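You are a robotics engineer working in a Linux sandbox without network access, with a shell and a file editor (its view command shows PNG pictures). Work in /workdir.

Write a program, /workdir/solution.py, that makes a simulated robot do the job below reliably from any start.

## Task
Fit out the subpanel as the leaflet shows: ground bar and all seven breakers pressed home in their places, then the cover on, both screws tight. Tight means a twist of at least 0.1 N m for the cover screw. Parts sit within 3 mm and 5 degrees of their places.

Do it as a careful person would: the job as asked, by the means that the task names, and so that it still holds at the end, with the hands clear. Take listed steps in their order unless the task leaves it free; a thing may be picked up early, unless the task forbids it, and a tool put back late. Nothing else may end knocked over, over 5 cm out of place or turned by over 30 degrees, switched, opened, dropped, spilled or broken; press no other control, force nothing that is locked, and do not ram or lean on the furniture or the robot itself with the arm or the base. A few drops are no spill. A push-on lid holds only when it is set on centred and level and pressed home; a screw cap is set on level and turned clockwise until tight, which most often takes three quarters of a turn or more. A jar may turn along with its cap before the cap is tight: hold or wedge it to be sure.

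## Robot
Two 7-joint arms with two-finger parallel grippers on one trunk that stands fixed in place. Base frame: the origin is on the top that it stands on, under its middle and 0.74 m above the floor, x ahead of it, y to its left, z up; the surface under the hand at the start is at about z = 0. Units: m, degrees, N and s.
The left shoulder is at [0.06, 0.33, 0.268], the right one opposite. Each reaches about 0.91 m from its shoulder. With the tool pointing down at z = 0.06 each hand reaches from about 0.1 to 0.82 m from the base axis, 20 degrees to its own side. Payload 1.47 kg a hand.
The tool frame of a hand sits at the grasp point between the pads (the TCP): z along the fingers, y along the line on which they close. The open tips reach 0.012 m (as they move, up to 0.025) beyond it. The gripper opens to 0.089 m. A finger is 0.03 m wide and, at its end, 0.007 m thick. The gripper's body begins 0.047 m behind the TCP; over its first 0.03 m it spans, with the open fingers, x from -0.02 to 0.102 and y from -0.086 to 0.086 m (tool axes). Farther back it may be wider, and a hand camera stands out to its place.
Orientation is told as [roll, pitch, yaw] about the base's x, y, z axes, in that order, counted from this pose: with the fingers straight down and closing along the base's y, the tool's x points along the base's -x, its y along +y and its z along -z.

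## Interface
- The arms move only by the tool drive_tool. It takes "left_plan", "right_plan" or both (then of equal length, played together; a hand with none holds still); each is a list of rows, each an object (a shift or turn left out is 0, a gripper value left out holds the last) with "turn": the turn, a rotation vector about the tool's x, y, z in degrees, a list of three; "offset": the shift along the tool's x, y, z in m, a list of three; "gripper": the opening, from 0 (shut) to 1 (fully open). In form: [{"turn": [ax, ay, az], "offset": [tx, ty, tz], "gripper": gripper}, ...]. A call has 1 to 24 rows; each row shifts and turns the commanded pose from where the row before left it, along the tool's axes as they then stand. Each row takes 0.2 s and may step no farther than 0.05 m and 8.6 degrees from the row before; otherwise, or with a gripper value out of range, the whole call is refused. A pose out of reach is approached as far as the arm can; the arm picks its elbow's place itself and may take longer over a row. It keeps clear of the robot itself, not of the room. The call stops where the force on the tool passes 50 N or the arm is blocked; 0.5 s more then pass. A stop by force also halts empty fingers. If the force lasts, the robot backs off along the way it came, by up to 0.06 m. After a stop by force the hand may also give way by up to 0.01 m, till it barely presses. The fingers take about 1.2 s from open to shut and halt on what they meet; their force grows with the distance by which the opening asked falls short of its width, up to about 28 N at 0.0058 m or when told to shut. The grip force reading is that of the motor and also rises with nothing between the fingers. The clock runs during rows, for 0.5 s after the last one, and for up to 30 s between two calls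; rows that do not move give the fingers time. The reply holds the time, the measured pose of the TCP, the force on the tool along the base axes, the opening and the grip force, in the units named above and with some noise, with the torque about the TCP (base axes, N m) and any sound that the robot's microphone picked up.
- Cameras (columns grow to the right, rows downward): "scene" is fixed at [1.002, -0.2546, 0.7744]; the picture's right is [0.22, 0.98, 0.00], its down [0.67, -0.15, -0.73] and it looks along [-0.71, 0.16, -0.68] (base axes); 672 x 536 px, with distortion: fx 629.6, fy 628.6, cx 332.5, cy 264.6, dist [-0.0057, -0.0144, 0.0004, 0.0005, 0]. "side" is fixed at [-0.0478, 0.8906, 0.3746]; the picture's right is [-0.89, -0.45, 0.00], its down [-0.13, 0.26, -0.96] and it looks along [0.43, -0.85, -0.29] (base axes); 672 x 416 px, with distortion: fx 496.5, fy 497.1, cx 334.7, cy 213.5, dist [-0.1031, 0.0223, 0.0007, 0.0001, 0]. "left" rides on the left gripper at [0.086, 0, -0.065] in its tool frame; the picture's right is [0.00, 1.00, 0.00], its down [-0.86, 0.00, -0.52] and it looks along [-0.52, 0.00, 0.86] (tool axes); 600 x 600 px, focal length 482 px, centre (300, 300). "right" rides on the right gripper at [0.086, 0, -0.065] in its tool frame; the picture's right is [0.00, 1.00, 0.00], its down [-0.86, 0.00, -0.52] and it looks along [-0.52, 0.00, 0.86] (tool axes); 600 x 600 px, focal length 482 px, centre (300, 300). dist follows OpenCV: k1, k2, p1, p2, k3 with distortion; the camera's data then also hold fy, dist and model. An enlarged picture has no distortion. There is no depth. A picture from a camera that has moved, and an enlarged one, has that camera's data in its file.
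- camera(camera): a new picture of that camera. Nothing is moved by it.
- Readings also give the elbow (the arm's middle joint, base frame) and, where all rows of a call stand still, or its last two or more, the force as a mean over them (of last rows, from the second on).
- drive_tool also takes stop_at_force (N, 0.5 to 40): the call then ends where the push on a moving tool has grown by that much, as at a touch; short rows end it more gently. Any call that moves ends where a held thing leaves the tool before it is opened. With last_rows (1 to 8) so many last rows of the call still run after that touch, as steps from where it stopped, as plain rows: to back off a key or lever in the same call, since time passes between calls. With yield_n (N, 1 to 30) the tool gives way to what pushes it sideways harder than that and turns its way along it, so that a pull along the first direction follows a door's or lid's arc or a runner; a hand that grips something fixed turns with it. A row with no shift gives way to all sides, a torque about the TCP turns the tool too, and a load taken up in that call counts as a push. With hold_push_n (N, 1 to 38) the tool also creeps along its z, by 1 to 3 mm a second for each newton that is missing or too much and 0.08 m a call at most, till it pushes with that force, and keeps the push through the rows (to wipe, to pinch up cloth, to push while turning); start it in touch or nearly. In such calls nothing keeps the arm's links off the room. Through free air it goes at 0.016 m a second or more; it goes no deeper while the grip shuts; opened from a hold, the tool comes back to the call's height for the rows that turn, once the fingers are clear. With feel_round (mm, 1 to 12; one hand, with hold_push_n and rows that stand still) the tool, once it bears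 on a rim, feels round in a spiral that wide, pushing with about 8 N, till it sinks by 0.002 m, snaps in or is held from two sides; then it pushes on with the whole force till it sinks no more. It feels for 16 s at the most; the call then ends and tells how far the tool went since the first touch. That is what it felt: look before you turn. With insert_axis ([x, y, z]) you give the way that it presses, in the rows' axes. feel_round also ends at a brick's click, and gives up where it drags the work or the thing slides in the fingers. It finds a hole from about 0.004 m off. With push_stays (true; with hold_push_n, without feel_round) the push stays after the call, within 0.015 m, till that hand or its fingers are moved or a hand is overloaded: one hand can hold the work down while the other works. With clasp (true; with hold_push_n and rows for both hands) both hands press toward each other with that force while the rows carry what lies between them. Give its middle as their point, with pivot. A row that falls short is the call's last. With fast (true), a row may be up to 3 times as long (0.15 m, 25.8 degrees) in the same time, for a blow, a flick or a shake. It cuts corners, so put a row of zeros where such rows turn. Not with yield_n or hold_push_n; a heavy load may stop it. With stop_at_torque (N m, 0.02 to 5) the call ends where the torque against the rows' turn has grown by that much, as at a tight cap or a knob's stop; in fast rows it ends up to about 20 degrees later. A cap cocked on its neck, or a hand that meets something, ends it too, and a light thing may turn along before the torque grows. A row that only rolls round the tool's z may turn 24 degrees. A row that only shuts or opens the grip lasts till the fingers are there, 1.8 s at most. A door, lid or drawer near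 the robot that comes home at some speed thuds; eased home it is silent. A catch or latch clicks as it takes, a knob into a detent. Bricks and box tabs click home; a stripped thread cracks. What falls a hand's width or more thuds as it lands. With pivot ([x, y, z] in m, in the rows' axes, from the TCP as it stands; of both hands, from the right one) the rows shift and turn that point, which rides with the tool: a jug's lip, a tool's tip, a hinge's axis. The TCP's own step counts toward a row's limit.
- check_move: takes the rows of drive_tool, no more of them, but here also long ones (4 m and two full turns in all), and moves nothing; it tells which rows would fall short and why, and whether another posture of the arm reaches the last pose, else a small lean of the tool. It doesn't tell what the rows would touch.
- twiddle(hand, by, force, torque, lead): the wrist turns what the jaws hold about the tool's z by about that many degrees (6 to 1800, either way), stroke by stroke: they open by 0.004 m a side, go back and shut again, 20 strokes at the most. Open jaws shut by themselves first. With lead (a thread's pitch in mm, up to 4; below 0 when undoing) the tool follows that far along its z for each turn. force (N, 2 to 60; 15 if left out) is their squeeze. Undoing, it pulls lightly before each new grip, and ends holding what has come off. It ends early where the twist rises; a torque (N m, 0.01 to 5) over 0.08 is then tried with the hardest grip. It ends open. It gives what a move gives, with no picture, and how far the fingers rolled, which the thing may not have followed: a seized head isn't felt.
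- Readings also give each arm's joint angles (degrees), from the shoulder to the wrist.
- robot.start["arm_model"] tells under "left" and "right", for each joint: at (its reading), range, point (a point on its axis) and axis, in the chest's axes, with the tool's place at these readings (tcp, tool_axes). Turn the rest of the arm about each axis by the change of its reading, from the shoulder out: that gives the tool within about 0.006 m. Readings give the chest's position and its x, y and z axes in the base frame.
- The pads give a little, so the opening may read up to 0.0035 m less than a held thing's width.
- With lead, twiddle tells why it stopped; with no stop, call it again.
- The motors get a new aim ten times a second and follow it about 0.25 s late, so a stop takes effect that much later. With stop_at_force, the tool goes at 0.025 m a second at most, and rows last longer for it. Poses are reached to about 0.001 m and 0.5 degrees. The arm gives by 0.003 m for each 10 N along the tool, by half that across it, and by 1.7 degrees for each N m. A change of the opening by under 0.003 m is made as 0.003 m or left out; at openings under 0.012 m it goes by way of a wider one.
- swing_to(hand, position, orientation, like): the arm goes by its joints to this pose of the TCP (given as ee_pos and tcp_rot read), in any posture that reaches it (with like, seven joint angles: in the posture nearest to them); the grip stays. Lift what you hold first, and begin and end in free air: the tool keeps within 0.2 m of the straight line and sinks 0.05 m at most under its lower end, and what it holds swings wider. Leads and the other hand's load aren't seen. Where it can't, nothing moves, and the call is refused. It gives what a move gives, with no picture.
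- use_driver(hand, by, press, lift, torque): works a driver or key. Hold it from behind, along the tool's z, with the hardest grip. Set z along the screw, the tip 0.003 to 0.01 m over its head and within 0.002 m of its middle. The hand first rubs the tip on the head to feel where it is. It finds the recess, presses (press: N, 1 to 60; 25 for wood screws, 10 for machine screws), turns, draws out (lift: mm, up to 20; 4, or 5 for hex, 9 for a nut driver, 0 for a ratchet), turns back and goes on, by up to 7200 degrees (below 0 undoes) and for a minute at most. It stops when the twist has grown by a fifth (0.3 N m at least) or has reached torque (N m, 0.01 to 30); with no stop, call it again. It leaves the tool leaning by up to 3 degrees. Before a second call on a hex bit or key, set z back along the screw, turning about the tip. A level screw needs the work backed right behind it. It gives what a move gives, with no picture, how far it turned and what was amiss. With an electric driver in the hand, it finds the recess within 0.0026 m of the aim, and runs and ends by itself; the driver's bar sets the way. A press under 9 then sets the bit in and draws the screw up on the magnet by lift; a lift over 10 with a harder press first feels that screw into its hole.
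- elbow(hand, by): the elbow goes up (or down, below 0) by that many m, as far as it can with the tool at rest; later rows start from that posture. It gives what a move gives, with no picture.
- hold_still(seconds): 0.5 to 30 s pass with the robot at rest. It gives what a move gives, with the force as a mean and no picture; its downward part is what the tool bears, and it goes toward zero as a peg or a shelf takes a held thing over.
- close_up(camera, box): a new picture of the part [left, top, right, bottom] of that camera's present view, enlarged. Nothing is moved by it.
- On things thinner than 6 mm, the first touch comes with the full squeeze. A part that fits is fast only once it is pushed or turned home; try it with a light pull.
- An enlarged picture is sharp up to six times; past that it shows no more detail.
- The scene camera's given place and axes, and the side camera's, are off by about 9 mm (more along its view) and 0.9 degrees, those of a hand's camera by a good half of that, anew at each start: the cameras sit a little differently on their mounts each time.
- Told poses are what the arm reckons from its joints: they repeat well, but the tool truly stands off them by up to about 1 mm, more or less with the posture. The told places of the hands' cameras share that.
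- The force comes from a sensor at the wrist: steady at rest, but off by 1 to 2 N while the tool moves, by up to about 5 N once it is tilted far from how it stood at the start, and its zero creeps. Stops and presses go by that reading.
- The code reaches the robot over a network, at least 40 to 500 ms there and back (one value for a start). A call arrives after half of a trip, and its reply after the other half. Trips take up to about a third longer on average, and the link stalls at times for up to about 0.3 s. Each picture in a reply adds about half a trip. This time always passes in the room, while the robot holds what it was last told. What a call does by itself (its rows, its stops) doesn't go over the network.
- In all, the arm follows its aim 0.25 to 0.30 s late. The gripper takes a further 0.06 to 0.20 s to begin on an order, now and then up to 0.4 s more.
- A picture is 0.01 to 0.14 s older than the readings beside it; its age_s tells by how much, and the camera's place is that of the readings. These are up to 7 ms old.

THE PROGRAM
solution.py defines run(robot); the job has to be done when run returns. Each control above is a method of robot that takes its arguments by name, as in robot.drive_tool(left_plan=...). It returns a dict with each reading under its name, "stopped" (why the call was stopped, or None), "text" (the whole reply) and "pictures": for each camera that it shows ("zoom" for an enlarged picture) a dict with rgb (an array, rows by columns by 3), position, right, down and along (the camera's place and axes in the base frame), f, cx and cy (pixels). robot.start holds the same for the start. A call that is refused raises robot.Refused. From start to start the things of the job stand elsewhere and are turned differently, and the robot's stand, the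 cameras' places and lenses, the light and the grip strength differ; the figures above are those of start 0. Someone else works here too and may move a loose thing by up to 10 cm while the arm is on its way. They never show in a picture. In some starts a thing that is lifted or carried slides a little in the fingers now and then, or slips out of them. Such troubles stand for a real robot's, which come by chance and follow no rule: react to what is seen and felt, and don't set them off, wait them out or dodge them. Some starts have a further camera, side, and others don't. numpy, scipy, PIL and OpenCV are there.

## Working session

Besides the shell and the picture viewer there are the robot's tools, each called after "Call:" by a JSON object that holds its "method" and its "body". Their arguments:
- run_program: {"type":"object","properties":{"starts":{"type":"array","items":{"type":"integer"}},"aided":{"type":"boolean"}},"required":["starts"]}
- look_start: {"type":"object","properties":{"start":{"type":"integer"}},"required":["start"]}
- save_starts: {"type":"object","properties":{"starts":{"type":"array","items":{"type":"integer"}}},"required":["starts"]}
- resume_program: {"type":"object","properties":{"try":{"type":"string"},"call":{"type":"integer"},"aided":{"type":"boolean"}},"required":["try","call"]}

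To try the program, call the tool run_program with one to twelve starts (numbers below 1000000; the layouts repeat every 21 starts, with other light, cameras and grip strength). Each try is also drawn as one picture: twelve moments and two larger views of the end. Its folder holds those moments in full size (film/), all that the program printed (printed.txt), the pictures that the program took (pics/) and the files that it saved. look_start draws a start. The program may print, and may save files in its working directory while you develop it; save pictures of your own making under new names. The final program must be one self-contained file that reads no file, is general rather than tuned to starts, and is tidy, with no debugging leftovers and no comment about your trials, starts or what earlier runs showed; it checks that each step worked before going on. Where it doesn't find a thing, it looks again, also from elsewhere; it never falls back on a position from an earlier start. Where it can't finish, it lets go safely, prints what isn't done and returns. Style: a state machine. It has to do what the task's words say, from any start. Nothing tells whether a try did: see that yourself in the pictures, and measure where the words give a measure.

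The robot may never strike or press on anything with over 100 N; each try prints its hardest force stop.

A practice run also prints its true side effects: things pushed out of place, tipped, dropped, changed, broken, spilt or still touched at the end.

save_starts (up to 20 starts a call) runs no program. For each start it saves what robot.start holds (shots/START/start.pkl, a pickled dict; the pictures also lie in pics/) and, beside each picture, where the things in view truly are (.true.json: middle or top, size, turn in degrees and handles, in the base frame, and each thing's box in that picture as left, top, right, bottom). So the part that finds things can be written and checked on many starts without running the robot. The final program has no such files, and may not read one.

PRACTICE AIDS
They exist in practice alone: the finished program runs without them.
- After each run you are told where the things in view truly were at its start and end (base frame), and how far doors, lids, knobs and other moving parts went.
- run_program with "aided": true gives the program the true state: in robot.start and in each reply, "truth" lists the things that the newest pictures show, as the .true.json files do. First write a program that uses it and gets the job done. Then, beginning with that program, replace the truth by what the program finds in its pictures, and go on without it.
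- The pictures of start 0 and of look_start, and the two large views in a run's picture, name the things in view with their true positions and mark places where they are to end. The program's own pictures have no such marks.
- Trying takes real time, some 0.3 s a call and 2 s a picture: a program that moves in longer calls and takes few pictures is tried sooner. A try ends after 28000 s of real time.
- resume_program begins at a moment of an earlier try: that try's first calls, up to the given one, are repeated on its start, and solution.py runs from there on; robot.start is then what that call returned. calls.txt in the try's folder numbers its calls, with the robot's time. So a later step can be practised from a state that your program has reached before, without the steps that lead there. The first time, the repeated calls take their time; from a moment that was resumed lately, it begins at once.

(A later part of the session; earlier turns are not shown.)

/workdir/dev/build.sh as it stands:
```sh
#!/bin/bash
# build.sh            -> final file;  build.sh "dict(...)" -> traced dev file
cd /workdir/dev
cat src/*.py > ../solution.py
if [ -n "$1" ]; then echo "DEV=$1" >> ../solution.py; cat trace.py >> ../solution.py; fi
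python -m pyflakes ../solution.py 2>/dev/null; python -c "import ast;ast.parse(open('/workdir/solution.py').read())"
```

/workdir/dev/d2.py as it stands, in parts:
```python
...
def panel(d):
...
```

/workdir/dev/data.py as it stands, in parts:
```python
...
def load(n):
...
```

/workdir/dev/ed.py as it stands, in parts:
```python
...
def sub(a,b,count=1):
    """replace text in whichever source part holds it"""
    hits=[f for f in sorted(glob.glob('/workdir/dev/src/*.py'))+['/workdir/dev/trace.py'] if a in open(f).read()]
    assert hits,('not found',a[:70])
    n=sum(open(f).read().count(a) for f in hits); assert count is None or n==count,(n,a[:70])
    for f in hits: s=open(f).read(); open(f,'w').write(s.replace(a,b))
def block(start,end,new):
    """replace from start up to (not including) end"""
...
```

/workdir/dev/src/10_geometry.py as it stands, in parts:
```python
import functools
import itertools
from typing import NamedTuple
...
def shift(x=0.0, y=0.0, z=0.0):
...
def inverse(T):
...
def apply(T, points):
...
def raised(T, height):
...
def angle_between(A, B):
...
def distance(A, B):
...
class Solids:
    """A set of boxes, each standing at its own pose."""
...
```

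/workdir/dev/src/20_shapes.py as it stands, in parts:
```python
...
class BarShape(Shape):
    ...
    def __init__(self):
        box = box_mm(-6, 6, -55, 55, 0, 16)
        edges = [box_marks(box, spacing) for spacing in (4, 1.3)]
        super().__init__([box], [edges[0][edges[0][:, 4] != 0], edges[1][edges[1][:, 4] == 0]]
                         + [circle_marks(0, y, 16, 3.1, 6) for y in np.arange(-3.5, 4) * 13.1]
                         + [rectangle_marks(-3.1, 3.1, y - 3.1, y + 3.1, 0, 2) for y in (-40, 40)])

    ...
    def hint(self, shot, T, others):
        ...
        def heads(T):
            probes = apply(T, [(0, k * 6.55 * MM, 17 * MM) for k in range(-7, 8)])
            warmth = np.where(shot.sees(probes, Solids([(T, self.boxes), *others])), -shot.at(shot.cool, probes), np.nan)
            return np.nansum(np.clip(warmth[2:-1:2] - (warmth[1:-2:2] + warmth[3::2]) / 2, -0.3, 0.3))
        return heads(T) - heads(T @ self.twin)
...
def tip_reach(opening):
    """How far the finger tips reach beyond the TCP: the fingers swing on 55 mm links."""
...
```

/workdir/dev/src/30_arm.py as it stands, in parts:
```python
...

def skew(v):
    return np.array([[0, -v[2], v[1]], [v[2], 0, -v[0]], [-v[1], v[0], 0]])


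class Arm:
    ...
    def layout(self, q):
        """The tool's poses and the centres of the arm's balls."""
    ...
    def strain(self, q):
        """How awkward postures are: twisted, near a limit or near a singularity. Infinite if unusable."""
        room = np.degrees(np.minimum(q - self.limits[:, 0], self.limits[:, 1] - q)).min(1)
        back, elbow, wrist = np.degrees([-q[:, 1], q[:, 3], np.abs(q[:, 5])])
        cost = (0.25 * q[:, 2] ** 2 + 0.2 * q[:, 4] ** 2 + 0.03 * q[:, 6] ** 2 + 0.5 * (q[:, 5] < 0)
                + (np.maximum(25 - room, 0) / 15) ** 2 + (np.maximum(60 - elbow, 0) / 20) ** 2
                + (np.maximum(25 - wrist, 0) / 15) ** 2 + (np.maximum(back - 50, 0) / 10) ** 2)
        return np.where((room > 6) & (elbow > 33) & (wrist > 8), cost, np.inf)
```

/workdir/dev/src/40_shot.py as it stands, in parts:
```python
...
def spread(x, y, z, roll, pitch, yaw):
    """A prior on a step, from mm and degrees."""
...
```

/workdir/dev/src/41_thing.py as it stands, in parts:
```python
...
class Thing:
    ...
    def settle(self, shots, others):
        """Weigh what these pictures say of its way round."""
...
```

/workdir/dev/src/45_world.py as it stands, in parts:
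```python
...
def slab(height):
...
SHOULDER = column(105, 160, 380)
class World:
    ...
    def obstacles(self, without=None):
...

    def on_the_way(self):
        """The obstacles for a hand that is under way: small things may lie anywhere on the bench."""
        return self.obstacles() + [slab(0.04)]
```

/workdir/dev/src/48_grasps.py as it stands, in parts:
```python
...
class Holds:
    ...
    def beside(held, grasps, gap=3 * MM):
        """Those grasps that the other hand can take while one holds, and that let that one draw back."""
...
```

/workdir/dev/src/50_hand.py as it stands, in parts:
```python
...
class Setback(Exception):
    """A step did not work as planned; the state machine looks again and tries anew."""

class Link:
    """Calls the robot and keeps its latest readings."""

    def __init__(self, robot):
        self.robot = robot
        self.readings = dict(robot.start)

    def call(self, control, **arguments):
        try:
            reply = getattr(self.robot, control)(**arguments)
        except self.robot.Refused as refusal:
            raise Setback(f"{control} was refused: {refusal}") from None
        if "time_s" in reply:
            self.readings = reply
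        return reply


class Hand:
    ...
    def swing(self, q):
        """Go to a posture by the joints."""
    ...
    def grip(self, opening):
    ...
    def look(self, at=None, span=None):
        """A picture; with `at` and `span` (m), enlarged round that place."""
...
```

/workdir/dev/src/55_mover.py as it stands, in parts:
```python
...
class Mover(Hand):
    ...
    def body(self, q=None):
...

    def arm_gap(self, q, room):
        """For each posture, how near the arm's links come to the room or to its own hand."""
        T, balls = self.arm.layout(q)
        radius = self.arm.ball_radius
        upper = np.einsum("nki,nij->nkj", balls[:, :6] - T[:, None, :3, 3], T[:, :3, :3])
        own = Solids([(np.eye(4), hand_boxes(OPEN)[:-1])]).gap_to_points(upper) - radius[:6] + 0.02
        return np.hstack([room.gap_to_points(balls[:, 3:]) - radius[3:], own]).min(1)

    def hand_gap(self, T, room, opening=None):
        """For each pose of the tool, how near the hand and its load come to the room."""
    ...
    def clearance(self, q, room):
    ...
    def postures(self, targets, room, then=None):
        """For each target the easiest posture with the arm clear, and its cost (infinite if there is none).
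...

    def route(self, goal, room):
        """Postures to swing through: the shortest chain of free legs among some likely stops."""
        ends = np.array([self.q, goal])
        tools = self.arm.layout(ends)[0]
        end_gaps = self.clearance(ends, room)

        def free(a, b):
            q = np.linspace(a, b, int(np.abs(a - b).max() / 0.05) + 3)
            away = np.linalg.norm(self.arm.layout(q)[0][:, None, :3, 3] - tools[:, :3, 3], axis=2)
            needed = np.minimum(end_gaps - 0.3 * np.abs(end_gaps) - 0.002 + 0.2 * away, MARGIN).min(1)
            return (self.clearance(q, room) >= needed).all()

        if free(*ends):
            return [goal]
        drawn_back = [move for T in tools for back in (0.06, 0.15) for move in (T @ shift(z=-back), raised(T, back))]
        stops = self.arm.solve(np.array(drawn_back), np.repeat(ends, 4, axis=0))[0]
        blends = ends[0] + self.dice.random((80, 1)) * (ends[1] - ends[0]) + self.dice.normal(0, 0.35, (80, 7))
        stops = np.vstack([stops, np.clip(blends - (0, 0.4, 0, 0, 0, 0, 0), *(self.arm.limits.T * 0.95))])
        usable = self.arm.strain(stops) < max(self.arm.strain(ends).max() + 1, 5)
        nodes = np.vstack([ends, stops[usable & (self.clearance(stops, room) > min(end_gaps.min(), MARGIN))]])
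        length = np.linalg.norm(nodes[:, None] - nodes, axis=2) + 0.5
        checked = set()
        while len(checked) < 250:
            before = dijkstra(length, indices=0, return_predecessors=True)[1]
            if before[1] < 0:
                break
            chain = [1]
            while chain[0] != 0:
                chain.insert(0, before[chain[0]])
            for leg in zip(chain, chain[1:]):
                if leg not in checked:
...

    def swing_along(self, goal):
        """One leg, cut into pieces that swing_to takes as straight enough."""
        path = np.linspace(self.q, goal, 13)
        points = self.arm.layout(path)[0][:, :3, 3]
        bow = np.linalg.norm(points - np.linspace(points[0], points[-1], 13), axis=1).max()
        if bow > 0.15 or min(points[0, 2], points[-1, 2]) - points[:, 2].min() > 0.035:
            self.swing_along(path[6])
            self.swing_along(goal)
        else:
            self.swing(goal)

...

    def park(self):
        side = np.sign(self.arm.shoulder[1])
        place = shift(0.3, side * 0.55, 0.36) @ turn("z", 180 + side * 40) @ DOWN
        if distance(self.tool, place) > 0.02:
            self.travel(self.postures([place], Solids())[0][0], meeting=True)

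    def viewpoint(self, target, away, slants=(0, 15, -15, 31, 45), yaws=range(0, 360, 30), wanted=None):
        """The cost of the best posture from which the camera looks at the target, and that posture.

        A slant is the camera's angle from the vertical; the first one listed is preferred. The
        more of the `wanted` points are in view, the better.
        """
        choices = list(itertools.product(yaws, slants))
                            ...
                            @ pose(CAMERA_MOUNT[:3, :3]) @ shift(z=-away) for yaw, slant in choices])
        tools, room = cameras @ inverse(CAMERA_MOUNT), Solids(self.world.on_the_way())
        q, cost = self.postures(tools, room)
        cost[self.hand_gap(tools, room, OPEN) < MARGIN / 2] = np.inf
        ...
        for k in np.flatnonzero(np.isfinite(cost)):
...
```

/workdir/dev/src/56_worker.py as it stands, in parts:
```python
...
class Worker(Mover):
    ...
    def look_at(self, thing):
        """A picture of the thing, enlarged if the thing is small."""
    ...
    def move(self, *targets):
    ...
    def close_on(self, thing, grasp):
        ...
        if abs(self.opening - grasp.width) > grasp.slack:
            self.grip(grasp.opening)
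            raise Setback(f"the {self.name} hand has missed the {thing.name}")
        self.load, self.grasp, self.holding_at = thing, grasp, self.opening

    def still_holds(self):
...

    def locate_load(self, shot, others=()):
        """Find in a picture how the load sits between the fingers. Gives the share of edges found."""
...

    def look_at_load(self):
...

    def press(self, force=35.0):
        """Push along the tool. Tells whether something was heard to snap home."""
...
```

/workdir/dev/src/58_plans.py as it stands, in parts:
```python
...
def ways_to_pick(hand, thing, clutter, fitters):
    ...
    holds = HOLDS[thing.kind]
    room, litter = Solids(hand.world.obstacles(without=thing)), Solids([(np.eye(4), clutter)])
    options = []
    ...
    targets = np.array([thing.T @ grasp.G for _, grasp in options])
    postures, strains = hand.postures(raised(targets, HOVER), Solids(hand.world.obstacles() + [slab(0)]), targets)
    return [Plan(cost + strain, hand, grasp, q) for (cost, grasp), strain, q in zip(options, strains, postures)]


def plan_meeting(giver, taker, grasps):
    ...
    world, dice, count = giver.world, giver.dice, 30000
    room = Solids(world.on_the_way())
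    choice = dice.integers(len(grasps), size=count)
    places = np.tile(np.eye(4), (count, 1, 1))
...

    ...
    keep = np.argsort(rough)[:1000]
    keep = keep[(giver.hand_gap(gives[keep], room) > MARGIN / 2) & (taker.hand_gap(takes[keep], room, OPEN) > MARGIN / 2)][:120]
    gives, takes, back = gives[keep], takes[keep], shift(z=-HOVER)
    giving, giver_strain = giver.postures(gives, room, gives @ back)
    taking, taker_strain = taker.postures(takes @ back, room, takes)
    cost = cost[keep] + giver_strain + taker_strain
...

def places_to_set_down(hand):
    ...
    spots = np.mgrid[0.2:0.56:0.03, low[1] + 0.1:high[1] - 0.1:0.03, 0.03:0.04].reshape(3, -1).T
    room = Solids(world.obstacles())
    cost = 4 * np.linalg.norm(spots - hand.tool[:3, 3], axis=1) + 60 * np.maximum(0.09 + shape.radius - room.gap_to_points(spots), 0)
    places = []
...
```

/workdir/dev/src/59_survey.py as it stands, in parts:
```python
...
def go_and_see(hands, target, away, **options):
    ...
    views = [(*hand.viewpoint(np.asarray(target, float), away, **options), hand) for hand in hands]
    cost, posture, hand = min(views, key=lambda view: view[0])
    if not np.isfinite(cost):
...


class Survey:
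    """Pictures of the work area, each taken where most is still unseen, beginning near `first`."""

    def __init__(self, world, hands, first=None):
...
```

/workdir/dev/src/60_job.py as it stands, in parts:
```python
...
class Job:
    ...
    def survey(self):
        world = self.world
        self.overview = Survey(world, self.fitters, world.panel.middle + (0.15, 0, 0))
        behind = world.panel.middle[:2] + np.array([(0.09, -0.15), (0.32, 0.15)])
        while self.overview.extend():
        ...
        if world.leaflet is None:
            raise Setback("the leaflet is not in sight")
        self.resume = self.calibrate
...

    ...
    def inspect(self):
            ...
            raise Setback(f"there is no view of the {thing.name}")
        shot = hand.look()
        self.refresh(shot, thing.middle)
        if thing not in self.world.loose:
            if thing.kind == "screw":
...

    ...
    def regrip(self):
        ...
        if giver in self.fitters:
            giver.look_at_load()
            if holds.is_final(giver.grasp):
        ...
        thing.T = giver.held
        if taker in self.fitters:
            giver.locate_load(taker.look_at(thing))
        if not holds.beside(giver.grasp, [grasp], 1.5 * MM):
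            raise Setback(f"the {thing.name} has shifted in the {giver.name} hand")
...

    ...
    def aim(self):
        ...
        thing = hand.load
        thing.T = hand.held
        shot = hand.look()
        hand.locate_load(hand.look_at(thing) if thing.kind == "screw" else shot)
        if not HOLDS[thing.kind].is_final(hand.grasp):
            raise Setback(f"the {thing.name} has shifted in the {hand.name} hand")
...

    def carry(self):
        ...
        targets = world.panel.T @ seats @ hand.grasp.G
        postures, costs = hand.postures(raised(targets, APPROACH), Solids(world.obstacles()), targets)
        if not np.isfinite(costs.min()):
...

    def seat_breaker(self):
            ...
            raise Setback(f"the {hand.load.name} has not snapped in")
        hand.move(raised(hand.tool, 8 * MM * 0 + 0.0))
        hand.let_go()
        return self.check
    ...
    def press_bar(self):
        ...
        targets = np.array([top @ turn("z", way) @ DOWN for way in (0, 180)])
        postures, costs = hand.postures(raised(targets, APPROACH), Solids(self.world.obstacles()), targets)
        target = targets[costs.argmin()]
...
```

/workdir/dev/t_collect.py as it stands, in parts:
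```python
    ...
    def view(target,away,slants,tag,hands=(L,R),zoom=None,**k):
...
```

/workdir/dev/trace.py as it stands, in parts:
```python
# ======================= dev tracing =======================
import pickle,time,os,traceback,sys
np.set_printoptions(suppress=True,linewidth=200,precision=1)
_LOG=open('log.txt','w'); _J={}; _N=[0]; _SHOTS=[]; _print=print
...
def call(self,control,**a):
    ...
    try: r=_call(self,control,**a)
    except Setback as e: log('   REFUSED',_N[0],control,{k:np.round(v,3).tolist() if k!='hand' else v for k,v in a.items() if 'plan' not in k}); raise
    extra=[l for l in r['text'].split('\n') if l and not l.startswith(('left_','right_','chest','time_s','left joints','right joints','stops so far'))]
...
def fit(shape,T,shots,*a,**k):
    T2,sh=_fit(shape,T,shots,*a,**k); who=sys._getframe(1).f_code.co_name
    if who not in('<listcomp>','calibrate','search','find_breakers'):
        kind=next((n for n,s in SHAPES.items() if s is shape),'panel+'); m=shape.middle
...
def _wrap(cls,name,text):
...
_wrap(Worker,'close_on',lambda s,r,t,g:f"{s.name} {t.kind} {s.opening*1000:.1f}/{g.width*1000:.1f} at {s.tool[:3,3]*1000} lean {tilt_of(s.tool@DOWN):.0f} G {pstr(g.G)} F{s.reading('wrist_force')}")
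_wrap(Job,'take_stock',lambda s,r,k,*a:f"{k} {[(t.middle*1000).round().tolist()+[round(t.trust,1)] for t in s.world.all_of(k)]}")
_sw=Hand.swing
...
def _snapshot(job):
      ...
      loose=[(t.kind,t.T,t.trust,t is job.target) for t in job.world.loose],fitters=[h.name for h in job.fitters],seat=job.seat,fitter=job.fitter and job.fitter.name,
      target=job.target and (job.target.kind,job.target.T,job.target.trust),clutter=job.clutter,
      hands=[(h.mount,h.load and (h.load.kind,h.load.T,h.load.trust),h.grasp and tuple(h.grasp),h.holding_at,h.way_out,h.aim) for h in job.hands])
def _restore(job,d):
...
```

View /workdir/v/a.png

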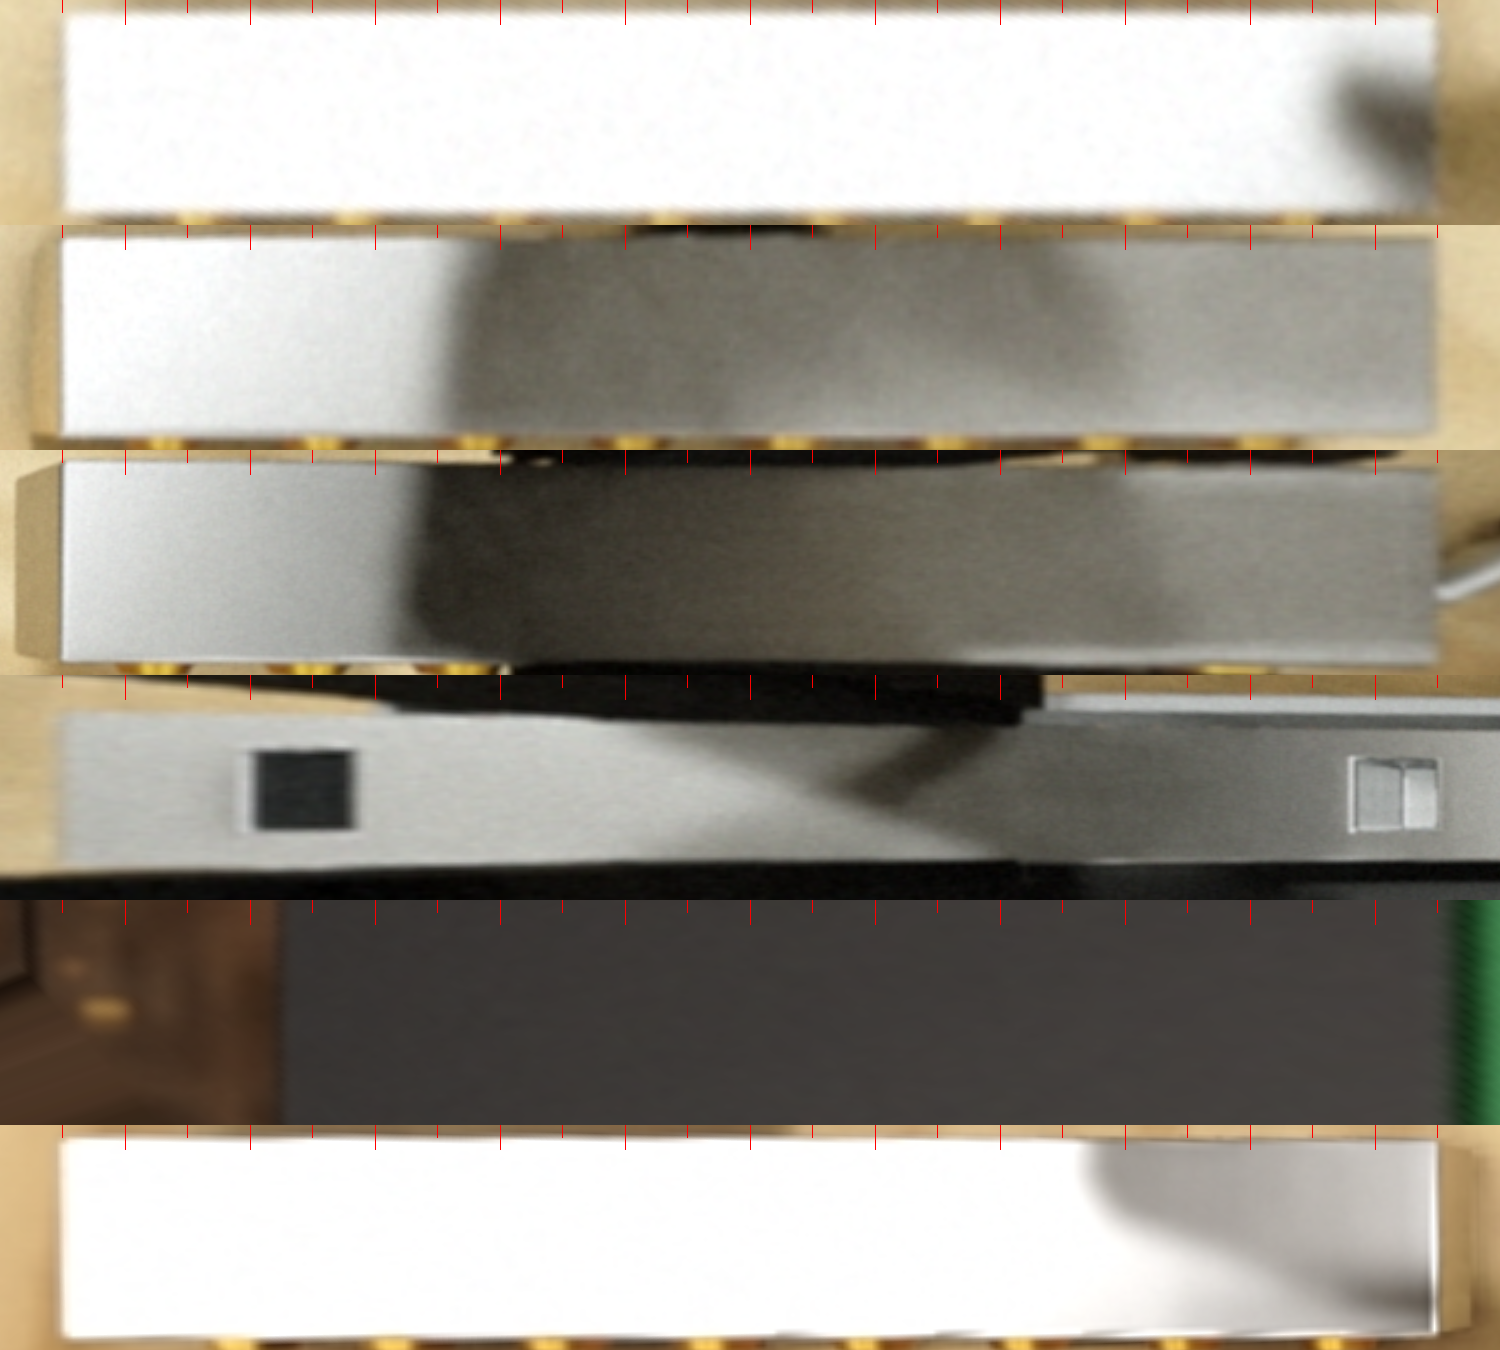

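```bash
cd /workdir/dev; cat > /tmp/e1.py <<'E'
import sys; sys.path.insert(0,'/workdir/dev')
from ed import *
sub("np.arange(-3.5, 4) * 13.1]","np.linspace(-45, 45, 8)]")
sub('''            probes = apply(T, [(0, k * 6.55 * MM, 17 * MM) for k in range(-7, 8)])''','''            probes = apply(T, np.linspace((0, -45, 17), (0, 45, 17), 15) * MM)''')
sub('''(warmth[1:-2:2] + warmth[3::2]) / 2, -0.3, 0.3))''','''(warmth[1:-2:2] + warmth[3::2]) / 2, -0.1, 0.3) - 0.08)''')
block("\n    def on_the_way(self):",None,"\n")
sub('''class Link:''','''class Refusal(Setback):
    """The robot has refused a call, and nothing has moved."""


class Link:''')
sub('raise Setback(f"{control} was refused','raise Refusal(f"{control} was refused')
sub('''        room = np.degrees(np.minimum(q - self.limits[:, 0], self.limits[:, 1] - q)).min(1)
''','''        room = np.degrees(np.minimum(q - self.limits[:, 0], self.limits[:, 1] - q + FOLDING)).min(1)
''')
sub('''def skew(v):''','''FOLDING = np.radians([0, 0, 0, 5, 0, 0, 0])     # the elbow may fold right up to its limit


def skew(v):''')
sub('''    def arm_gap(self, q, room):''','''    def room(self, *more, floor=0.04, without=None):
        """What this arm keeps clear of. Small things may lie anywhere on the bench, hence the floor."""
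        shoulder = shift(*self.partner.arm.shoulder[:2]), SHOULDER
        return Solids([*self.world.obstacles(without), shoulder, slab(floor), *more])

    def arm_gap(self, q, room):''')
sub("def route(self, goal, room):","def route(self, goal, room, detour):")
sub("        if free(*ends):\n","        if not detour and free(*ends):\n")
sub("        checked = set()\n","        length[0, 1] = 0\n        checked = set()\n")
block("    def swing_along(self, goal):","    def park(self):",'''    def pieces(self, start, end):
        """The stops that cut a leg into pieces that swing_to takes as straight enough."""
        path = np.linspace(start, end, 13)
        points = self.arm.layout(path)[0][:, :3, 3]
        bow = np.linalg.norm(points - np.linspace(points[0], points[-1], 13), axis=1).max()
        if bow > 0.15 or min(points[0, 2], points[-1, 2]) - points[:, 2].min() > 0.035:
            return self.pieces(start, path[6]) + self.pieces(path[6], end)
        return [end]

    def follow(self, chain):
        """Swing through the postures. False if the arm has taken up another one on the way."""
        *stops, goal = [stop for leg in zip([self.q] + chain, chain) for stop in self.pieces(*leg)]
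        for stop in stops:
            self.swing(stop)
            if np.abs(self.q - stop).max() > 0.7:
                return False
        self.swing(goal)
        return True

    def travel(self, goal, meeting=False):
        """Go to a posture. Unless the hands are to meet, the partner makes way if it has to."""
        crowded = self.clearance(goal[None], Solids(self.partner.body()))[0] < MARGIN
        refused = False
        for _ in range(4):
            if crowded and not meeting:
                self.partner.park()
            chain = self.route(goal, self.room(*self.partner.body()), detour=refused)
            try:
                if chain and self.follow(chain):
                    return
                crowded = not chain
            except Refusal:
                crowded = refused = True
        raise Refusal(f"the {self.name} arm finds no free way")

''')
sub("Solids(self.world.on_the_way())\n        q, cost","self.room()\n        q, cost")
sub('''    room, litter = Solids(hand.world.obstacles(without=thing)), Solids([(np.eye(4), clutter)])''','''    room, litter = hand.room(floor=-0.05, without=thing), Solids([(np.eye(4), clutter)])''')
sub("Solids(hand.world.obstacles() + [slab(0)]), targets)","hand.room(floor=0), targets)")
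sub('''    room = Solids(world.on_the_way())
    choice''','''    giver_room, taker_room = giver.room(), taker.room()
    choice''')
sub('''    keep = keep[(giver.hand_gap(gives[keep], room) > MARGIN / 2) & (taker.hand_gap(takes[keep], room, OPEN) > MARGIN / 2)][:120]
''','''    gaps = np.minimum(giver.hand_gap(gives[keep], giver_room), taker.hand_gap(takes[keep], taker_room, OPEN))
    keep = keep[gaps > MARGIN / 2][:120]
''')
sub("giver.postures(gives, room, gives @ back)","giver.postures(gives, giver_room, gives @ back)")
sub("taker.postures(takes @ back, room, takes)","taker.postures(takes @ back, taker_room, takes)")
sub('''    room = Solids(world.obstacles())
    cost = 4''','''    room = hand.room(floor=-0.2)
    cost = 4''')
sub("Solids(world.obstacles()), targets)","hand.room(floor=0), targets)",2)
sub("Solids(self.world.obstacles()), targets)","hand.room(floor=0), targets)")
sub("import functools\n","import contextlib\nimport functools\n")
block("    cost, posture, hand = min(views, key=lambda view: view[0])","\n\nclass Survey:",'''    for cost, posture, hand in sorted(views, key=lambda view: view[0]):
        with contextlib.suppress(Refusal):
            if np.isfinite(cost):
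                hand.travel(posture)
                return hand
    return None
''')
sub('''        self.overview = Survey(world, self.fitters, world.panel.middle + (0.15, 0, 0))
''','''        self.overview = self.overview or Survey(world, self.fitters, world.panel.middle + (0.15, 0, 0))
''')
sub('''            raise Setback("the leaflet is not in sight")''','''            self.overview = None
            raise Setback("the leaflet is not in sight")''')
block("    def locate_load(self, shot, others=()):","    def press(self",'''    def locate_load(self, shot):
        """The load's pose by a picture. It is sought farther off only if it is not where it should be."""
        thing, shape = self.load, self.load.shape
        if not self.still_holds():
            raise Setback(f"the {thing.name} has left the {self.name} hand")
        pads = self.tool @ shift(z=tip_reach(self.opening) - 5 * MM)
        pixels = shot.focal * MM / distance(shot.camera, pads)
        near, far = (np.maximum(np.array(radii) * pixels, 2) for radii in ((1.8, 1.2, 0.8, 0.5), (3, 2, 1.2, 0.8, 0.5)))
        skew = 2.0 if thing.kind == "screw" else 0.6
        thing.T, share = fit(shape, self.held, [shot], spread(1, 1, 1, skew, 1.5, skew), pads, near)
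        needed = max(share + 0.12, 0.55)
        for slide in SLIDES if share < 0.75 else ():
            start = pads @ slide @ inverse(pads) @ self.held
            T, found = fit(shape, start, [shot], spread(3, 1, 3, skew, 5, skew), pads, far)
            if found > needed:
                thing.T, share, needed = T, found, found
        if share < 0.35:
            thing.T = self.held
        elif share > 0.6:
            thing.settle([shot], ())
        return thing.T

    def measure_grasp(self, shot=None):
        """See with its own camera how the load sits between the fingers."""
        self.load.T = self.held
        T = self.locate_load(shot or self.look_at(self.load))
        self.grasp = self.grasp._replace(G=inverse(T) @ self.tool)

''')
sub("giver.look_at_load()","giver.measure_grasp()",2)
sub('''        if taker in self.fitters:
            giver.locate_load(taker.look_at(thing))
        if not holds.beside(giver.grasp, [grasp], 1.5 * MM):''','''        if taker in self.fitters:
            giver.grasp = giver.grasp._replace(G=inverse(giver.locate_load(taker.look_at(thing))) @ giver.tool)
        if not holds.beside(giver.grasp, [grasp], 1 * MM):''')
sub('''        thing.T = hand.held
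        shot = hand.look()
        hand.locate_load(hand.look_at(thing) if thing.kind == "screw" else shot)
''','''        shot = hand.look()
        hand.measure_grasp(None if thing.kind == "screw" else shot)
''')
sub('''            self.grip(grasp.opening)
            raise Setback(f"the {self.name} hand has missed the {thing.name}")''','''            closed_to = self.opening
            self.grip(grasp.opening)
            raise Setback(f"the {self.name} hand has missed the {thing.name} and closed to {closed_to / MM:.0f} mm")''')
sub("        hand.move(raised(hand.tool, 8 * MM * 0 + 0.0))\n","")
# trace
sub("if who not in('<listcomp>',","if who not in('<listcomp>','<genexpr>',")
sub("import pickle,time,os,traceback,sys\n","import pickle,time,os,traceback,sys,warnings\nwarnings.simplefilter('ignore')\n")
sub("clutter=job.clutter,\n","clutter=job.clutter,readings={k:v for k,v in job.hands[0].link.readings.items() if k not in('pictures','truth')},\n")
sub("if 'plan' not in k}); raise","if 'plan' not in k},str(e)[:200],self.readings['left_joint angles'],self.readings['right_joint angles']); raise")
sub("_wrap(Job,'take_stock'","_wrap(Worker,'locate_load',lambda s,r,*a:f\"{s.name} by {a[0].hand.name} d{(apply(inverse(s.tool)@r,s.load.shape.middle)-apply(inverse(s.grasp.G),s.load.shape.middle))*1000} a{angle_between(r,s.held):.1f} trust {s.load.trust:.1f}\")\n_wrap(Job,'take_stock'")
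E
python /tmp/e1.py; tail -5 src/45_world.py; ./build.sh "dict(setbacks=2,stop=lambda j,n:len(j.steps)<=9)"
```

```text
                box_mm(500, 730, -1400, y - 480, 0, 270)]

    def obstacles(self, without=None):
        return [(np.eye(4), self.keep_out())] + self.blockers(without)
```

Call:
{"method": "run_program", "body": {"starts": [0,1,6]}}

```text
start 0: the program ran to its end; ended at 168 s after 99 calls; force stops 0; side effects: pb bar is still touched; picture: runs/021_start0/film.png
truly, at the start (base frame, m): steel cover middle [0.38, -0.362, 0.011], turned -92.0 degrees; red double breaker middle [0.446, 0.112, 0.027], turned -174.0 degrees; yellow breaker middle [0.346, 0.17, 0.013], turned -94.0 degrees; yellow breaker middle [0.121, 0.165, 0.013], turned 101.0 degrees; blue breaker middle [0.097, -0.103, 0.013], turned 48.0 degrees; green breaker middle [0.222, 0.183, 0.013], turned -159.0 degrees; yellow breaker middle [0.221, 0.288, 0.035], turned -74.0 degrees; blue breaker middle [0.213, 0.381, 0.013], turned -139.0 degrees; ground bar middle [0.342, 0.304, 0.006], turned 69.0 degrees; cover screw middle [0.475, 0.036, 0.004], turned -5.0 degrees; cover screw middle [0.261, 0.107, 0.004], turned 39.0 degrees; subpanel leaflet middle [0.6, -0.035, 0.133], turned -91.0 degrees; subpanel screwdriver middle [0.215, -0.126, 0.015], turned -76.0 degrees; screw block middle [0.208, 0.068, 0.007], turned -90.0 degrees
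truly, at the end (base frame, m): steel cover middle [0.38, -0.362, 0.011], turned -92.0 degrees; red double breaker middle [0.446, 0.112, 0.027], turned -174.0 degrees; yellow breaker middle [0.349, 0.169, 0.013], turned -91.0 degrees; yellow breaker middle [0.121, 0.165, 0.013], turned 101.0 degrees; blue breaker middle [0.097, -0.103, 0.013], turned 48.0 degrees; green breaker middle [0.222, 0.183, 0.013], turned -159.0 degrees; yellow breaker middle [0.221, 0.288, 0.035], turned -74.0 degrees; blue breaker middle [0.213, 0.381, 0.013], turned -139.0 degrees; ground bar middle [0.222, 0.123, 0.224], turned -50.0 degrees; cover screw middle [0.475, 0.036, 0.004], turned -5.0 degrees; cover screw middle [0.234, 0.102, 0.004], turned -173.0 degrees; screw block middle [0.208, 0.068, 0.007], turned -90.0 degrees; subpanel screwdriver middle [0.215, -0.126, 0.015], turned -76.0 degrees; subpanel leaflet middle [0.6, -0.035, 0.133], turned -91.0 degrees
dev stop

start 1: the program ran to its end; ended at 181 s after 86 calls; force stops 0; side effects: pb bar is still touched; picture: runs/021_start1/film.png
truly, at the start (base frame, m): steel cover middle [0.327, -0.083, 0.011], turned -168.0 degrees; red double breaker middle [0.472, 0.193, 0.027], turned 97.0 degrees; yellow breaker middle [0.126, 0.643, 0.013], turned -57.0 degrees; yellow breaker middle [0.401, 0.602, 0.013], turned 124.0 degrees; blue breaker middle [0.373, 0.462, 0.013], turned -82.0 degrees; green breaker middle [0.47, 0.35, 0.013], turned -154.0 degrees; yellow breaker middle [0.602, 0.555, 0.013], turned 141.0 degrees; blue breaker middle [0.277, 0.533, 0.013], turned -73.0 degrees; ground bar middle [0.473, 0.524, 0.008], turned -78.0 degrees; cover screw middle [0.288, 0.419, 0.004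], turned -39.0 degrees; cover screw middle [0.304, 0.057, 0.004], turned 167.0 degrees; subpanel screwdriver middle [0.206, 0.143, 0.015], turned -60.0 degrees; subpanel leaflet middle [0.624, 0.24, 0.133], turned -90.0 degrees; red handwheel middle [0.38, -0.237, 0.01], turned -90.0 degrees; blue handwheel middle [0.45, -0.237, 0.01], turned -90.0 degrees; blue handwheel middle [0.31, -0.237, 0.01], turned -90.0 degrees
truly, at the end (base frame, m): steel cover middle [0.327, -0.083, 0.011], turned -168.0 degrees; red double breaker middle [0.472, 0.193, 0.027], turned 97.0 degrees; yellow breaker middle [0.126, 0.643, 0.013], turned -57.0 degrees; yellow breaker middle [0.401, 0.602, 0.013], turned 124.0 degrees; blue breaker middle [0.373, 0.462, 0.013], turned -82.0 degrees; green breaker middle [0.47, 0.35, 0.013], turned -154.0 degrees; yellow breaker middle [0.602, 0.555, 0.013], turned 141.0 degrees; blue breaker middle [0.277, 0.533, 0.013], turned -73.0 degrees; ground bar middle [0.285, 0.241, 0.044], turned -90.0 degrees; cover screw middle [0.288, 0.419, 0.004], turned -39.0 degrees; cover screw middle [0.304, 0.057, 0.004], turned 167.0 degrees; subpanel screwdriver middle [0.206, 0.143, 0.015], turned -60.0 degrees; screw block middle [0.208, 0.368, 0.007], turned -90.0 degrees; subpanel leaflet middle [0.624, 0.24, 0.133], turned -90.0 degrees; water manifold middle [0.331, -0.64, 0.039], turned -90.0 degrees; valve cartridge middle [0.315, -0.382, 0.028], turned -90.0 degrees
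dev stop

start 6: the program ran to its end; ended at 180 s after 92 calls; force stops 0; side effects: none; picture: runs/021_start6/film.png
truly, at the start (base frame, m): steel cover middle [0.279, 0.019, 0.011], turned -167.0 degrees; red double breaker middle [0.586, 0.646, 0.027], turned -150.0 degrees; yellow breaker middle [0.113, 0.536, 0.013], turned 59.0 degrees; yellow breaker middle [0.531, 0.732, 0.013], turned 12.0 degrees; blue breaker middle [0.414, 0.569, 0.013], turned 114.0 degrees; green breaker middle [0.357, 0.759, 0.013], turned 5.0 degrees; yellow breaker middle [0.244, 0.777, 0.013], turned 36.0 degrees; blue breaker middle [0.228, 0.639, 0.013], turned 11.0 degrees; ground bar middle [0.366, 0.658, 0.006], turned -9.0 degrees; cover screw middle [0.311, 0.523, 0.004], turned -9.0 degrees; cover screw middle [0.157, 0.623, 0.004], turned -152.0 degrees; red handwheel middle [0.38, -0.137, 0.01], turned -90.0 degrees; blue handwheel middle [0.45, -0.137, 0.01], turned -90.0 degrees; blue handwheel middle [0.31, -0.137, 0.01], turned -90.0 degrees; red handwheel middle [0.24, -0.137, 0.01], turned -90.0 degrees; subpanel leaflet middle [0.613, 0.34, 0.133], turned -89.0 degrees
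truly, at the end (base frame, m): steel cover middle [0.279, 0.019, 0.011], turned -167.0 degrees; red double breaker middle [0.586, 0.646, 0.027], turned -150.0 degrees; yellow breaker middle [0.113, 0.536, 0.013], turned 59.0 degrees; yellow breaker middle [0.531, 0.732, 0.013], turned 12.0 degrees; blue breaker middle [0.414, 0.569, 0.013], turned 114.0 degrees; green breaker middle [0.357, 0.759, 0.013], turned 5.0 degrees; yellow breaker middle [0.244, 0.777, 0.013], turned 36.0 degrees; blue breaker middle [0.228, 0.639, 0.013], turned 11.0 degrees; ground bar middle [0.258, 0.083, 0.01], turned -104.0 degrees; cover screw middle [0.311, 0.523, 0.004], turned -9.0 degrees; cover screw middle [0.157, 0.623, 0.004], turned -152.0 degrees; red handwheel middle [0.38, -0.137, 0.01], turned -90.0 degrees; blue handwheel middle [0.45, -0.137, 0.01], turned -90.0 degrees; blue handwheel middle [0.31, -0.137, 0.01], turned -90.0 degrees; bonnet nut middle [0.38, -0.207, 0.008], turned -90.0 degrees; bonnet nut middle [0.45, -0.207, 0.008], turned -90.0 degrees
dev stop
```

```bash
cd /workdir/runs; for r in 021_start0 021_start1 021_start6; do echo "== $r"; sed -n '/^choose/,$p' $r/log.txt | cut -c1-230; done
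```

```text
== 021_start0
choose call 47 t 81 cpu 21
inspect call 47 t 81 cpu 21
   fit refresh bar pic49 share 0.99 d[ 0.3  0.4 -0. ] a0.1
pick call 49 t 98 cpu 21
   fit pick bar pic52 share 1.00 d[ 0.4  0.1 -0. ] a0.1
   feel right left 0.9 F[ 0.2 -0.1  0.1]
   close_on right bar 16.0/16.0 at [327.8 268.9  27.8] lean 0 G [20.8 38.   8. ] r[ 90.   0. -90.] F[0.2 0.  0.2]
regrip call 56 t 109 cpu 22
   fit locate_load bar pic57 share 0.94 d[-0.1  0.3 -1.6] a1.1
   locate_load right by right d[ 0.3 -0.2  1.6] a1.1 trust 1.0
   fit locate_load bar pic60 share 1.00 d[ 0.1 -0.5  0.5] a0.9
   locate_load right by right d[-0.1  0.1 -0.7] a0.9 trust 0.9
   fit locate_load bar pic62 share 0.94 d[ 0.8  0.1 -0.2] a0.2
   locate_load right by left d[-0.5  0.6  0.2] a0.2 trust 1.0
   feel left left 0.5 F[ 0.6 -1.4 -1. ]
   close_on left bar 12.2/12.0 at [271.1 173.5 269. ] lean 68 G [ 0.  0. 37.] r[180.   0.  90.] F[ 0.3 -2.1 -0.7]
regrip call 67 t 127 cpu 22
   fit locate_load bar pic68 share 0.73 d[ 0.3 -0.1 -0. ] a0.1
   fit locate_load bar pic68 share 0.72 d[ 0.4 -0.1 -0. ] a0.2
   fit locate_load bar pic68 share 0.55 d[-1.4  0.6  0.3] a0.4
   fit locate_load bar pic68 share 0.49 d[0.1 0.7 0.8] a0.4
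   fit locate_load bar pic68 share 0.57 d[2.6 0.2 0.1] a4.6
   fit locate_load bar pic68 share 0.43 d[-4.9  1.4  0.8] a2.6
   fit locate_load bar pic68 share 0.52 d[0.2 0.6 0.5] a4.3
   locate_load left by left d[ 0.2  0.  -0.2] a0.1 trust 1.0
carry call 68 t 127 cpu 22
   [71] swing_to left {} ['heard: thud', 'stopped (left hand): the held thing left the tool; the commanded pose is now the measured one'] F [0.2, -2.6, -0.4] z 0.1586 o 0.0
>> Setback: the left arm was stopped on its way: stopped (left hand): the held thing left the tool; the commanded pose is now the measured one.
recover call 71 t 134 cpu 22
choose call 71 t 134 cpu 22
search call 71 t 134 cpu 22
   take_stock bar [[304.0, 175.0, 6.0, np.float32(0.1)]]
choose call 75 t 140 cpu 24
inspect call 75 t 140 cpu 24
   fit refresh green pic77 share 0.84 d[-0.1 -0.6 -0. ] a0.2
   fit refresh screw pic77 share 0.00 d[0. 0. 0.] a0.0
   fit refresh bar pic77 share 0.95 d[ 1.3 -0.3  0. ] a0.0
pick call 77 t 144 cpu 24
   fit pick bar pic80 share 0.88 d[-1.1 -3.4  0. ] a0.0
   feel right left 0.9 F[ 0.5 -0.1  0.2]
   close_on right bar 12.2/16.0 at [292.4 134.6  27.6] lean 0 G [20.8 38.   8. ] r[ 90.   0. -90.] F[0.1 0.  0.9]
regrip call 84 t 155 cpu 24
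   fit locate_load bar pic85 share 0.61 d[ 1.1 -0.9 -0.4] a1.1
   fit locate_load bar pic85 share 0.59 d[ 1.3 -0.6  0.2] a0.7
   fit locate_load bar pic85 share 0.59 d[ -0.1  -0.8 -10.7] a7.6
   fit locate_load bar pic85 share 0.45 d[-0.2 -1.3 -9.4] a7.0
   fit locate_load bar pic85 share 0.74 d[ -2.2  -2.2 -15.3] a10.9
   fit locate_load bar pic85 share 0.55 d[ 1.9  0.9 -5.5] a5.0
   fit locate_load bar pic85 share 0.57 d[-3.1 -4.4 -9.3] a8.4
   locate_load right by right d[-2.8 -1.5 21.3] a10.9 trust 0.3
   fit locate_load bar pic88 share 0.79 d[ 0.2  0.  -0.3] a0.3
   locate_load right by right d[-0.2 -0.   0.3] a180.0 trust 0.2
   fit locate_load bar pic90 share 0.32 d[ 0.5 -0.6 -1.2] a1.0
   fit locate_load bar pic90 share 0.32 d[ 0.3 -0.8 -1.3] a1.3
   fit locate_load bar pic90 share 0.34 d[ 1.3  0.4 -1.1] a2.0
   fit locate_load bar pic90 share 0.34 d[-0.4 -0.7  0.4] a0.7
   fit locate_load bar pic90 share 0.28 d[ 0.1  2.  -0.5] a0.5
   fit locate_load bar pic90 share 0.46 d[-0.6 -0.9  2.6] a1.1
   fit locate_load bar pic90 share 0.49 d[0.7 0.8 0.2] a1.5
   locate_load right by left d[ 0. -0.  0.] a0.0 trust 0.2
   [91] drive_tool left {} ['left hand out of reach, approached as far as the arm can: row 12 (row 12: the arm would meet the other arm; short by 0.007 m and 8.0 degrees)'] F [14.0, 22.2, 11.9] z 0.2266 o 0.0251
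   [92] drive_tool left {'stop_at_force': 4.0} ['left hand out of reach, approached as far as the arm can: row 1 (row 1: the arm would meet the other arm; short by 0.003 m and 7.0 degrees)'] F [14.3, 22.5, 12.3] z 0.2266 o 0.0251
   feel left left 46.2 F[14.3 22.5 12.3]
>> Setback: something is in the way of the left hand.
recover call 92 t 165 cpu 25
   [93] drive_tool left {} ['left hand out of reach, approached as far as the arm can: row 1 (row 1: the arm would meet the other arm; short by 0.008 m and 7.0 degrees)'] F [14.2, 22.5, 12.3] z 0.2266 o 0.0251
regrip call 93 t 166 cpu 25
   fit locate_load bar pic94 share 0.00 d[0. 0. 0.] a0.0
   fit locate_load bar pic94 share 0.00 d[-2.1 -0.3  1.9] a3.7
   fit locate_load bar pic94 share 0.00 d[-2.2 -0.5  2.1] a3.6
   fit locate_load bar pic94 share 0.00 d[0. 0. 0.] a0.0
   fit locate_load bar pic94 share 0.00 d[-3.3 -0.4  2.6] a4.7
   fit locate_load bar pic94 share 0.00 d[0. 0. 0.] a0.0
   fit locate_load bar pic94 share 0.00 d[0. 0. 0.] a0.0
   locate_load right by right d[ 0. -0.  0.] a0.0 trust 0.2
   REFUSED 96 swing_to {'hand': 'left', 'position': [0.286, 0.257, 0.242], 'orientation': [-16.926, -4.115, 143.291], 'like': [2.117, -54.342, 25.104, 154.742, 2.945, 75.072, -20.336]} swing_to was refused: it found no way there; 
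   REFUSED 97 swing_to {'hand': 'left', 'position': [0.308, 0.222, 0.283], 'orientation': [-14.395, 19.588, 147.396], 'like': [3.323, -67.851, 22.592, 159.279, 13.678, 63.997, -17.143]} swing_to was refused: it found no way there;
   REFUSED 98 swing_to {'hand': 'left', 'position': [0.276, 0.309, 0.24], 'orientation': [-28.983, -1.425, 164.695], 'like': [-16.67, -67.142, 39.658, 157.951, 7.635, 77.818, -13.973]} swing_to was refused: it found no way there; 
   REFUSED 99 swing_to {'hand': 'left', 'position': [0.249, 0.399, 0.248], 'orientation': [-28.516, -4.003, -176.727], 'like': [-11.008, -58.109, 17.334, 158.633, -13.899, 82.891, 2.316]} swing_to was refused: it found no way ther
>> Setback: the left arm finds no free way.
recover call 99 t 168 cpu 26
== 021_start1
choose call 48 t 92 cpu 19
inspect call 48 t 92 cpu 19
   fit refresh yellow pic50 share 0.95 d[-0.  -0.1  0. ] a0.0
   fit refresh bar pic50 share 0.98 d[-0.1 -0.7 -0. ] a0.2
pick call 50 t 112 cpu 20
   fit pick bar pic53 share 0.89 d[ 0.3 -0.3 -0. ] a0.4
   feel left left 1.3 F[0.1 0.  0.2]
>> Setback: the left hand has missed the ground bar and closed to 0 mm.
recover call 57 t 126 cpu 20
choose call 58 t 128 cpu 20
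inspect call 58 t 128 cpu 20
   fit refresh bar pic60 share 0.96 d[-1.5  0.1  0. ] a0.1
pick call 60 t 130 cpu 21
   fit pick bar pic63 share 0.99 d[ 0.  -0.4 -0. ] a0.1
   feel left left 0.7 F[ 0.4 -0.1  0. ]
   close_on left bar 12.0/12.0 at [471.6 524.6  37.1] lean 0 G [ 0.  0. 37.] r[180.   0.  90.] F[0.4 0.  0.2]
regrip call 67 t 146 cpu 21
   fit locate_load bar pic68 share 0.85 d[-0.1 -0.5 -0.2] a0.3
   locate_load left by left d[-0.4 -0.2  0.2] a0.3 trust 1.0
carry call 68 t 146 cpu 21
   fit locate_load bar pic72 share 0.69 d[ 0.  -0.1  0.5] a0.7
   fit locate_load bar pic72 share 0.69 d[ 0.  -0.1  0.5] a0.7
   fit locate_load bar pic72 share 0.51 d[ 0.1 -1.8 -0.8] a0.3
   fit locate_load bar pic72 share 0.42 d[ 0.3 -1.4  0.7] a1.3
   fit locate_load bar pic72 share 0.54 d[0.2 1.  2.1] a4.6
   fit locate_load bar pic72 share 0.46 d[ 0.2 -2.2 -3.3] a3.7
   fit locate_load bar pic72 share 0.53 d[ 0.3 -0.   1.1] a4.8
   locate_load left by left d[-0.1  0.  -0.5] a0.7 trust 1.0
   fit panel_in panel pic72 share 0.95 d[-0.8 -0.3 -0.1] a0.1
   feel left left 1.0 F[ 0.2  0.1 -0.3]
seat_bar call 74 t 160 cpu 21
   fit locate_load bar pic75 share 0.77 d[ 0.1  0.  -0.7] a0.5
   locate_load left by left d[0.  0.1 0.7] a0.5 trust 1.0
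   fit panel_in panel pic75 share 0.91 d[-0.5  0.  -0.6] a0.0
   [77] drive_tool left {'stop_at_force': 2.0} ["stopped in row 17 (left hand): the force on the tool changed by as much as was asked; the commanded pose now lies on the row's line, as far along as the tool got"] F [0.2, -0.5, 0.1
   feel left left 2.5 F[ 0.2 -0.5  0.1]
>> Setback: the ground bar does not find its pins.
recover call 77 t 166 cpu 21
regrip call 78 t 167 cpu 21
   fit locate_load bar pic79 share 0.78 d[-0.   0.  -0.1] a0.2
   locate_load left by left d[ 0.  -0.   0.1] a0.2 trust 1.0
carry call 79 t 167 cpu 21
   fit locate_load bar pic81 share 0.69 d[-0.1 -0.1  0.8] a0.8
   fit locate_load bar pic81 share 0.69 d[-0.1 -0.1  0.8] a0.7
   fit locate_load bar pic81 share 0.53 d[ 0.  -1.8 -0.6] a0.3
   fit locate_load bar pic81 share 0.42 d[ 0.1 -1.4  1. ] a1.4
   fit locate_load bar pic81 share 0.53 d[0.1 1.2 2.6] a4.7
   fit locate_load bar pic81 share 0.52 d[ 0.1  0.6 -1.5] a4.3
   fit locate_load bar pic81 share 0.53 d[-0.   0.2  1.6] a5.0
   locate_load left by left d[-0.1 -0.1 -0.8] a0.8 trust 1.0
   fit panel_in panel pic81 share 0.99 d[-0.1 -0.1  0.1] a0.0
   feel left left 1.9 F[ 0.2 -0.1 -0.7]
seat_bar call 83 t 175 cpu 21
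   fit locate_load bar pic84 share 0.77 d[ 0.1  0.1 -0.7] a0.6
   locate_load left by left d[0.1 0.1 0.7] a0.6 trust 1.0
   fit panel_in panel pic84 share 0.91 d[-0.2 -0.   0.6] a0.2
   [86] drive_tool left {'stop_at_force': 2.0} ["stopped in row 19 (left hand): the force on the tool changed by as much as was asked; the commanded pose now lies on the row's line, as far along as the tool got"] F [0.2, -0.4, 0.1
   feel left left 1.5 F[ 0.2 -0.4  0.1]
>> Setback: the ground bar does not find its pins.
recover call 86 t 181 cpu 21
== 021_start6
choose call 32 t 54 cpu 18
inspect call 32 t 54 cpu 18
   fit refresh green pic34 share 0.96 d[-0.5 -0.1 -0. ] a1.0
   fit refresh bar pic34 share 1.00 d[-0.4 -0.8 -0. ] a0.5
pick call 34 t 71 cpu 18
   fit pick bar pic37 share 1.00 d[-0.4  0.4  0. ] a0.2
   feel left left 1.2 F[-0.3  0.   0.3]
   close_on left bar 15.9/16.0 at [365.7 658.   27.8] lean 0 G [20.8 -0.   8. ] r[-90.   0.  90.] F[-0.5  0.3  0.4]
regrip call 41 t 82 cpu 19
   fit locate_load bar pic42 share 0.92 d[ 0.1  0.2 -0.7] a0.1
   locate_load left by left d[-0.1  0.2  0.7] a0.1 trust 1.0
   fit locate_load bar pic46 share 0.78 d[-0.2 -1.3 -0.2] a0.5
   locate_load left by left d[ 0.7 -0.1  1.2] a0.5 trust 1.0
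   feel right left 0.1 F[-0.9 -0.7  0.1]
   close_on right bar 11.9/12.0 at [285.7   8.9 203.3] lean 15 G [  0.  38. -11.] r[ 0.  0. 90.] F[0.8 1.1 0.2]
regrip call 52 t 102 cpu 19
   fit locate_load bar pic56 share 0.95 d[ 0.6 -0.2  0.1] a0.6
   locate_load right by left d[0.5 0.4 0. ] a0.6 trust 1.0
   feel left left 0.4 F[-2.3  0.9  1.7]
   close_on left bar 11.9/12.0 at [392.1 -36.  202.1] lean 94 G [ 0.  0. 37.] r[180.   0.  90.] F[-2.2  0.2  1.7]
regrip call 61 t 118 cpu 20
   fit locate_load bar pic62 share 0.75 d[-0.1  0.1  0.1] a0.2
   locate_load left by left d[ 0.   0.2 -0. ] a0.2 trust 1.0
carry call 62 t 118 cpu 20
   [63] swing_to left {} ['heard: thud', 'stopped (left hand): the held thing left the tool; the commanded pose is now the measured one'] F [-0.9, 0.6, -0.2] z 0.1735 o 0.0
>> Setback: the left arm was stopped on its way: stopped (left hand): the held thing left the tool; the commanded pose is now the measured one.
recover call 63 t 120 cpu 20
choose call 63 t 120 cpu 20
search call 63 t 120 cpu 20
   take_stock bar []
   take_stock bar []
   take_stock bar []
   take_stock bar []
   take_stock bar []
   take_stock bar []
>> Setback: no ground bar is in sight.
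recover call 78 t 148 cpu 26
choose call 78 t 148 cpu 26
search call 78 t 148 cpu 26
   take_stock bar []
   take_stock bar []
   take_stock bar []
   take_stock bar []
   take_stock bar []
   take_stock bar []
   take_stock bar []
>> Setback: no ground bar is in sight.
recover call 92 t 180 cpu 34
```

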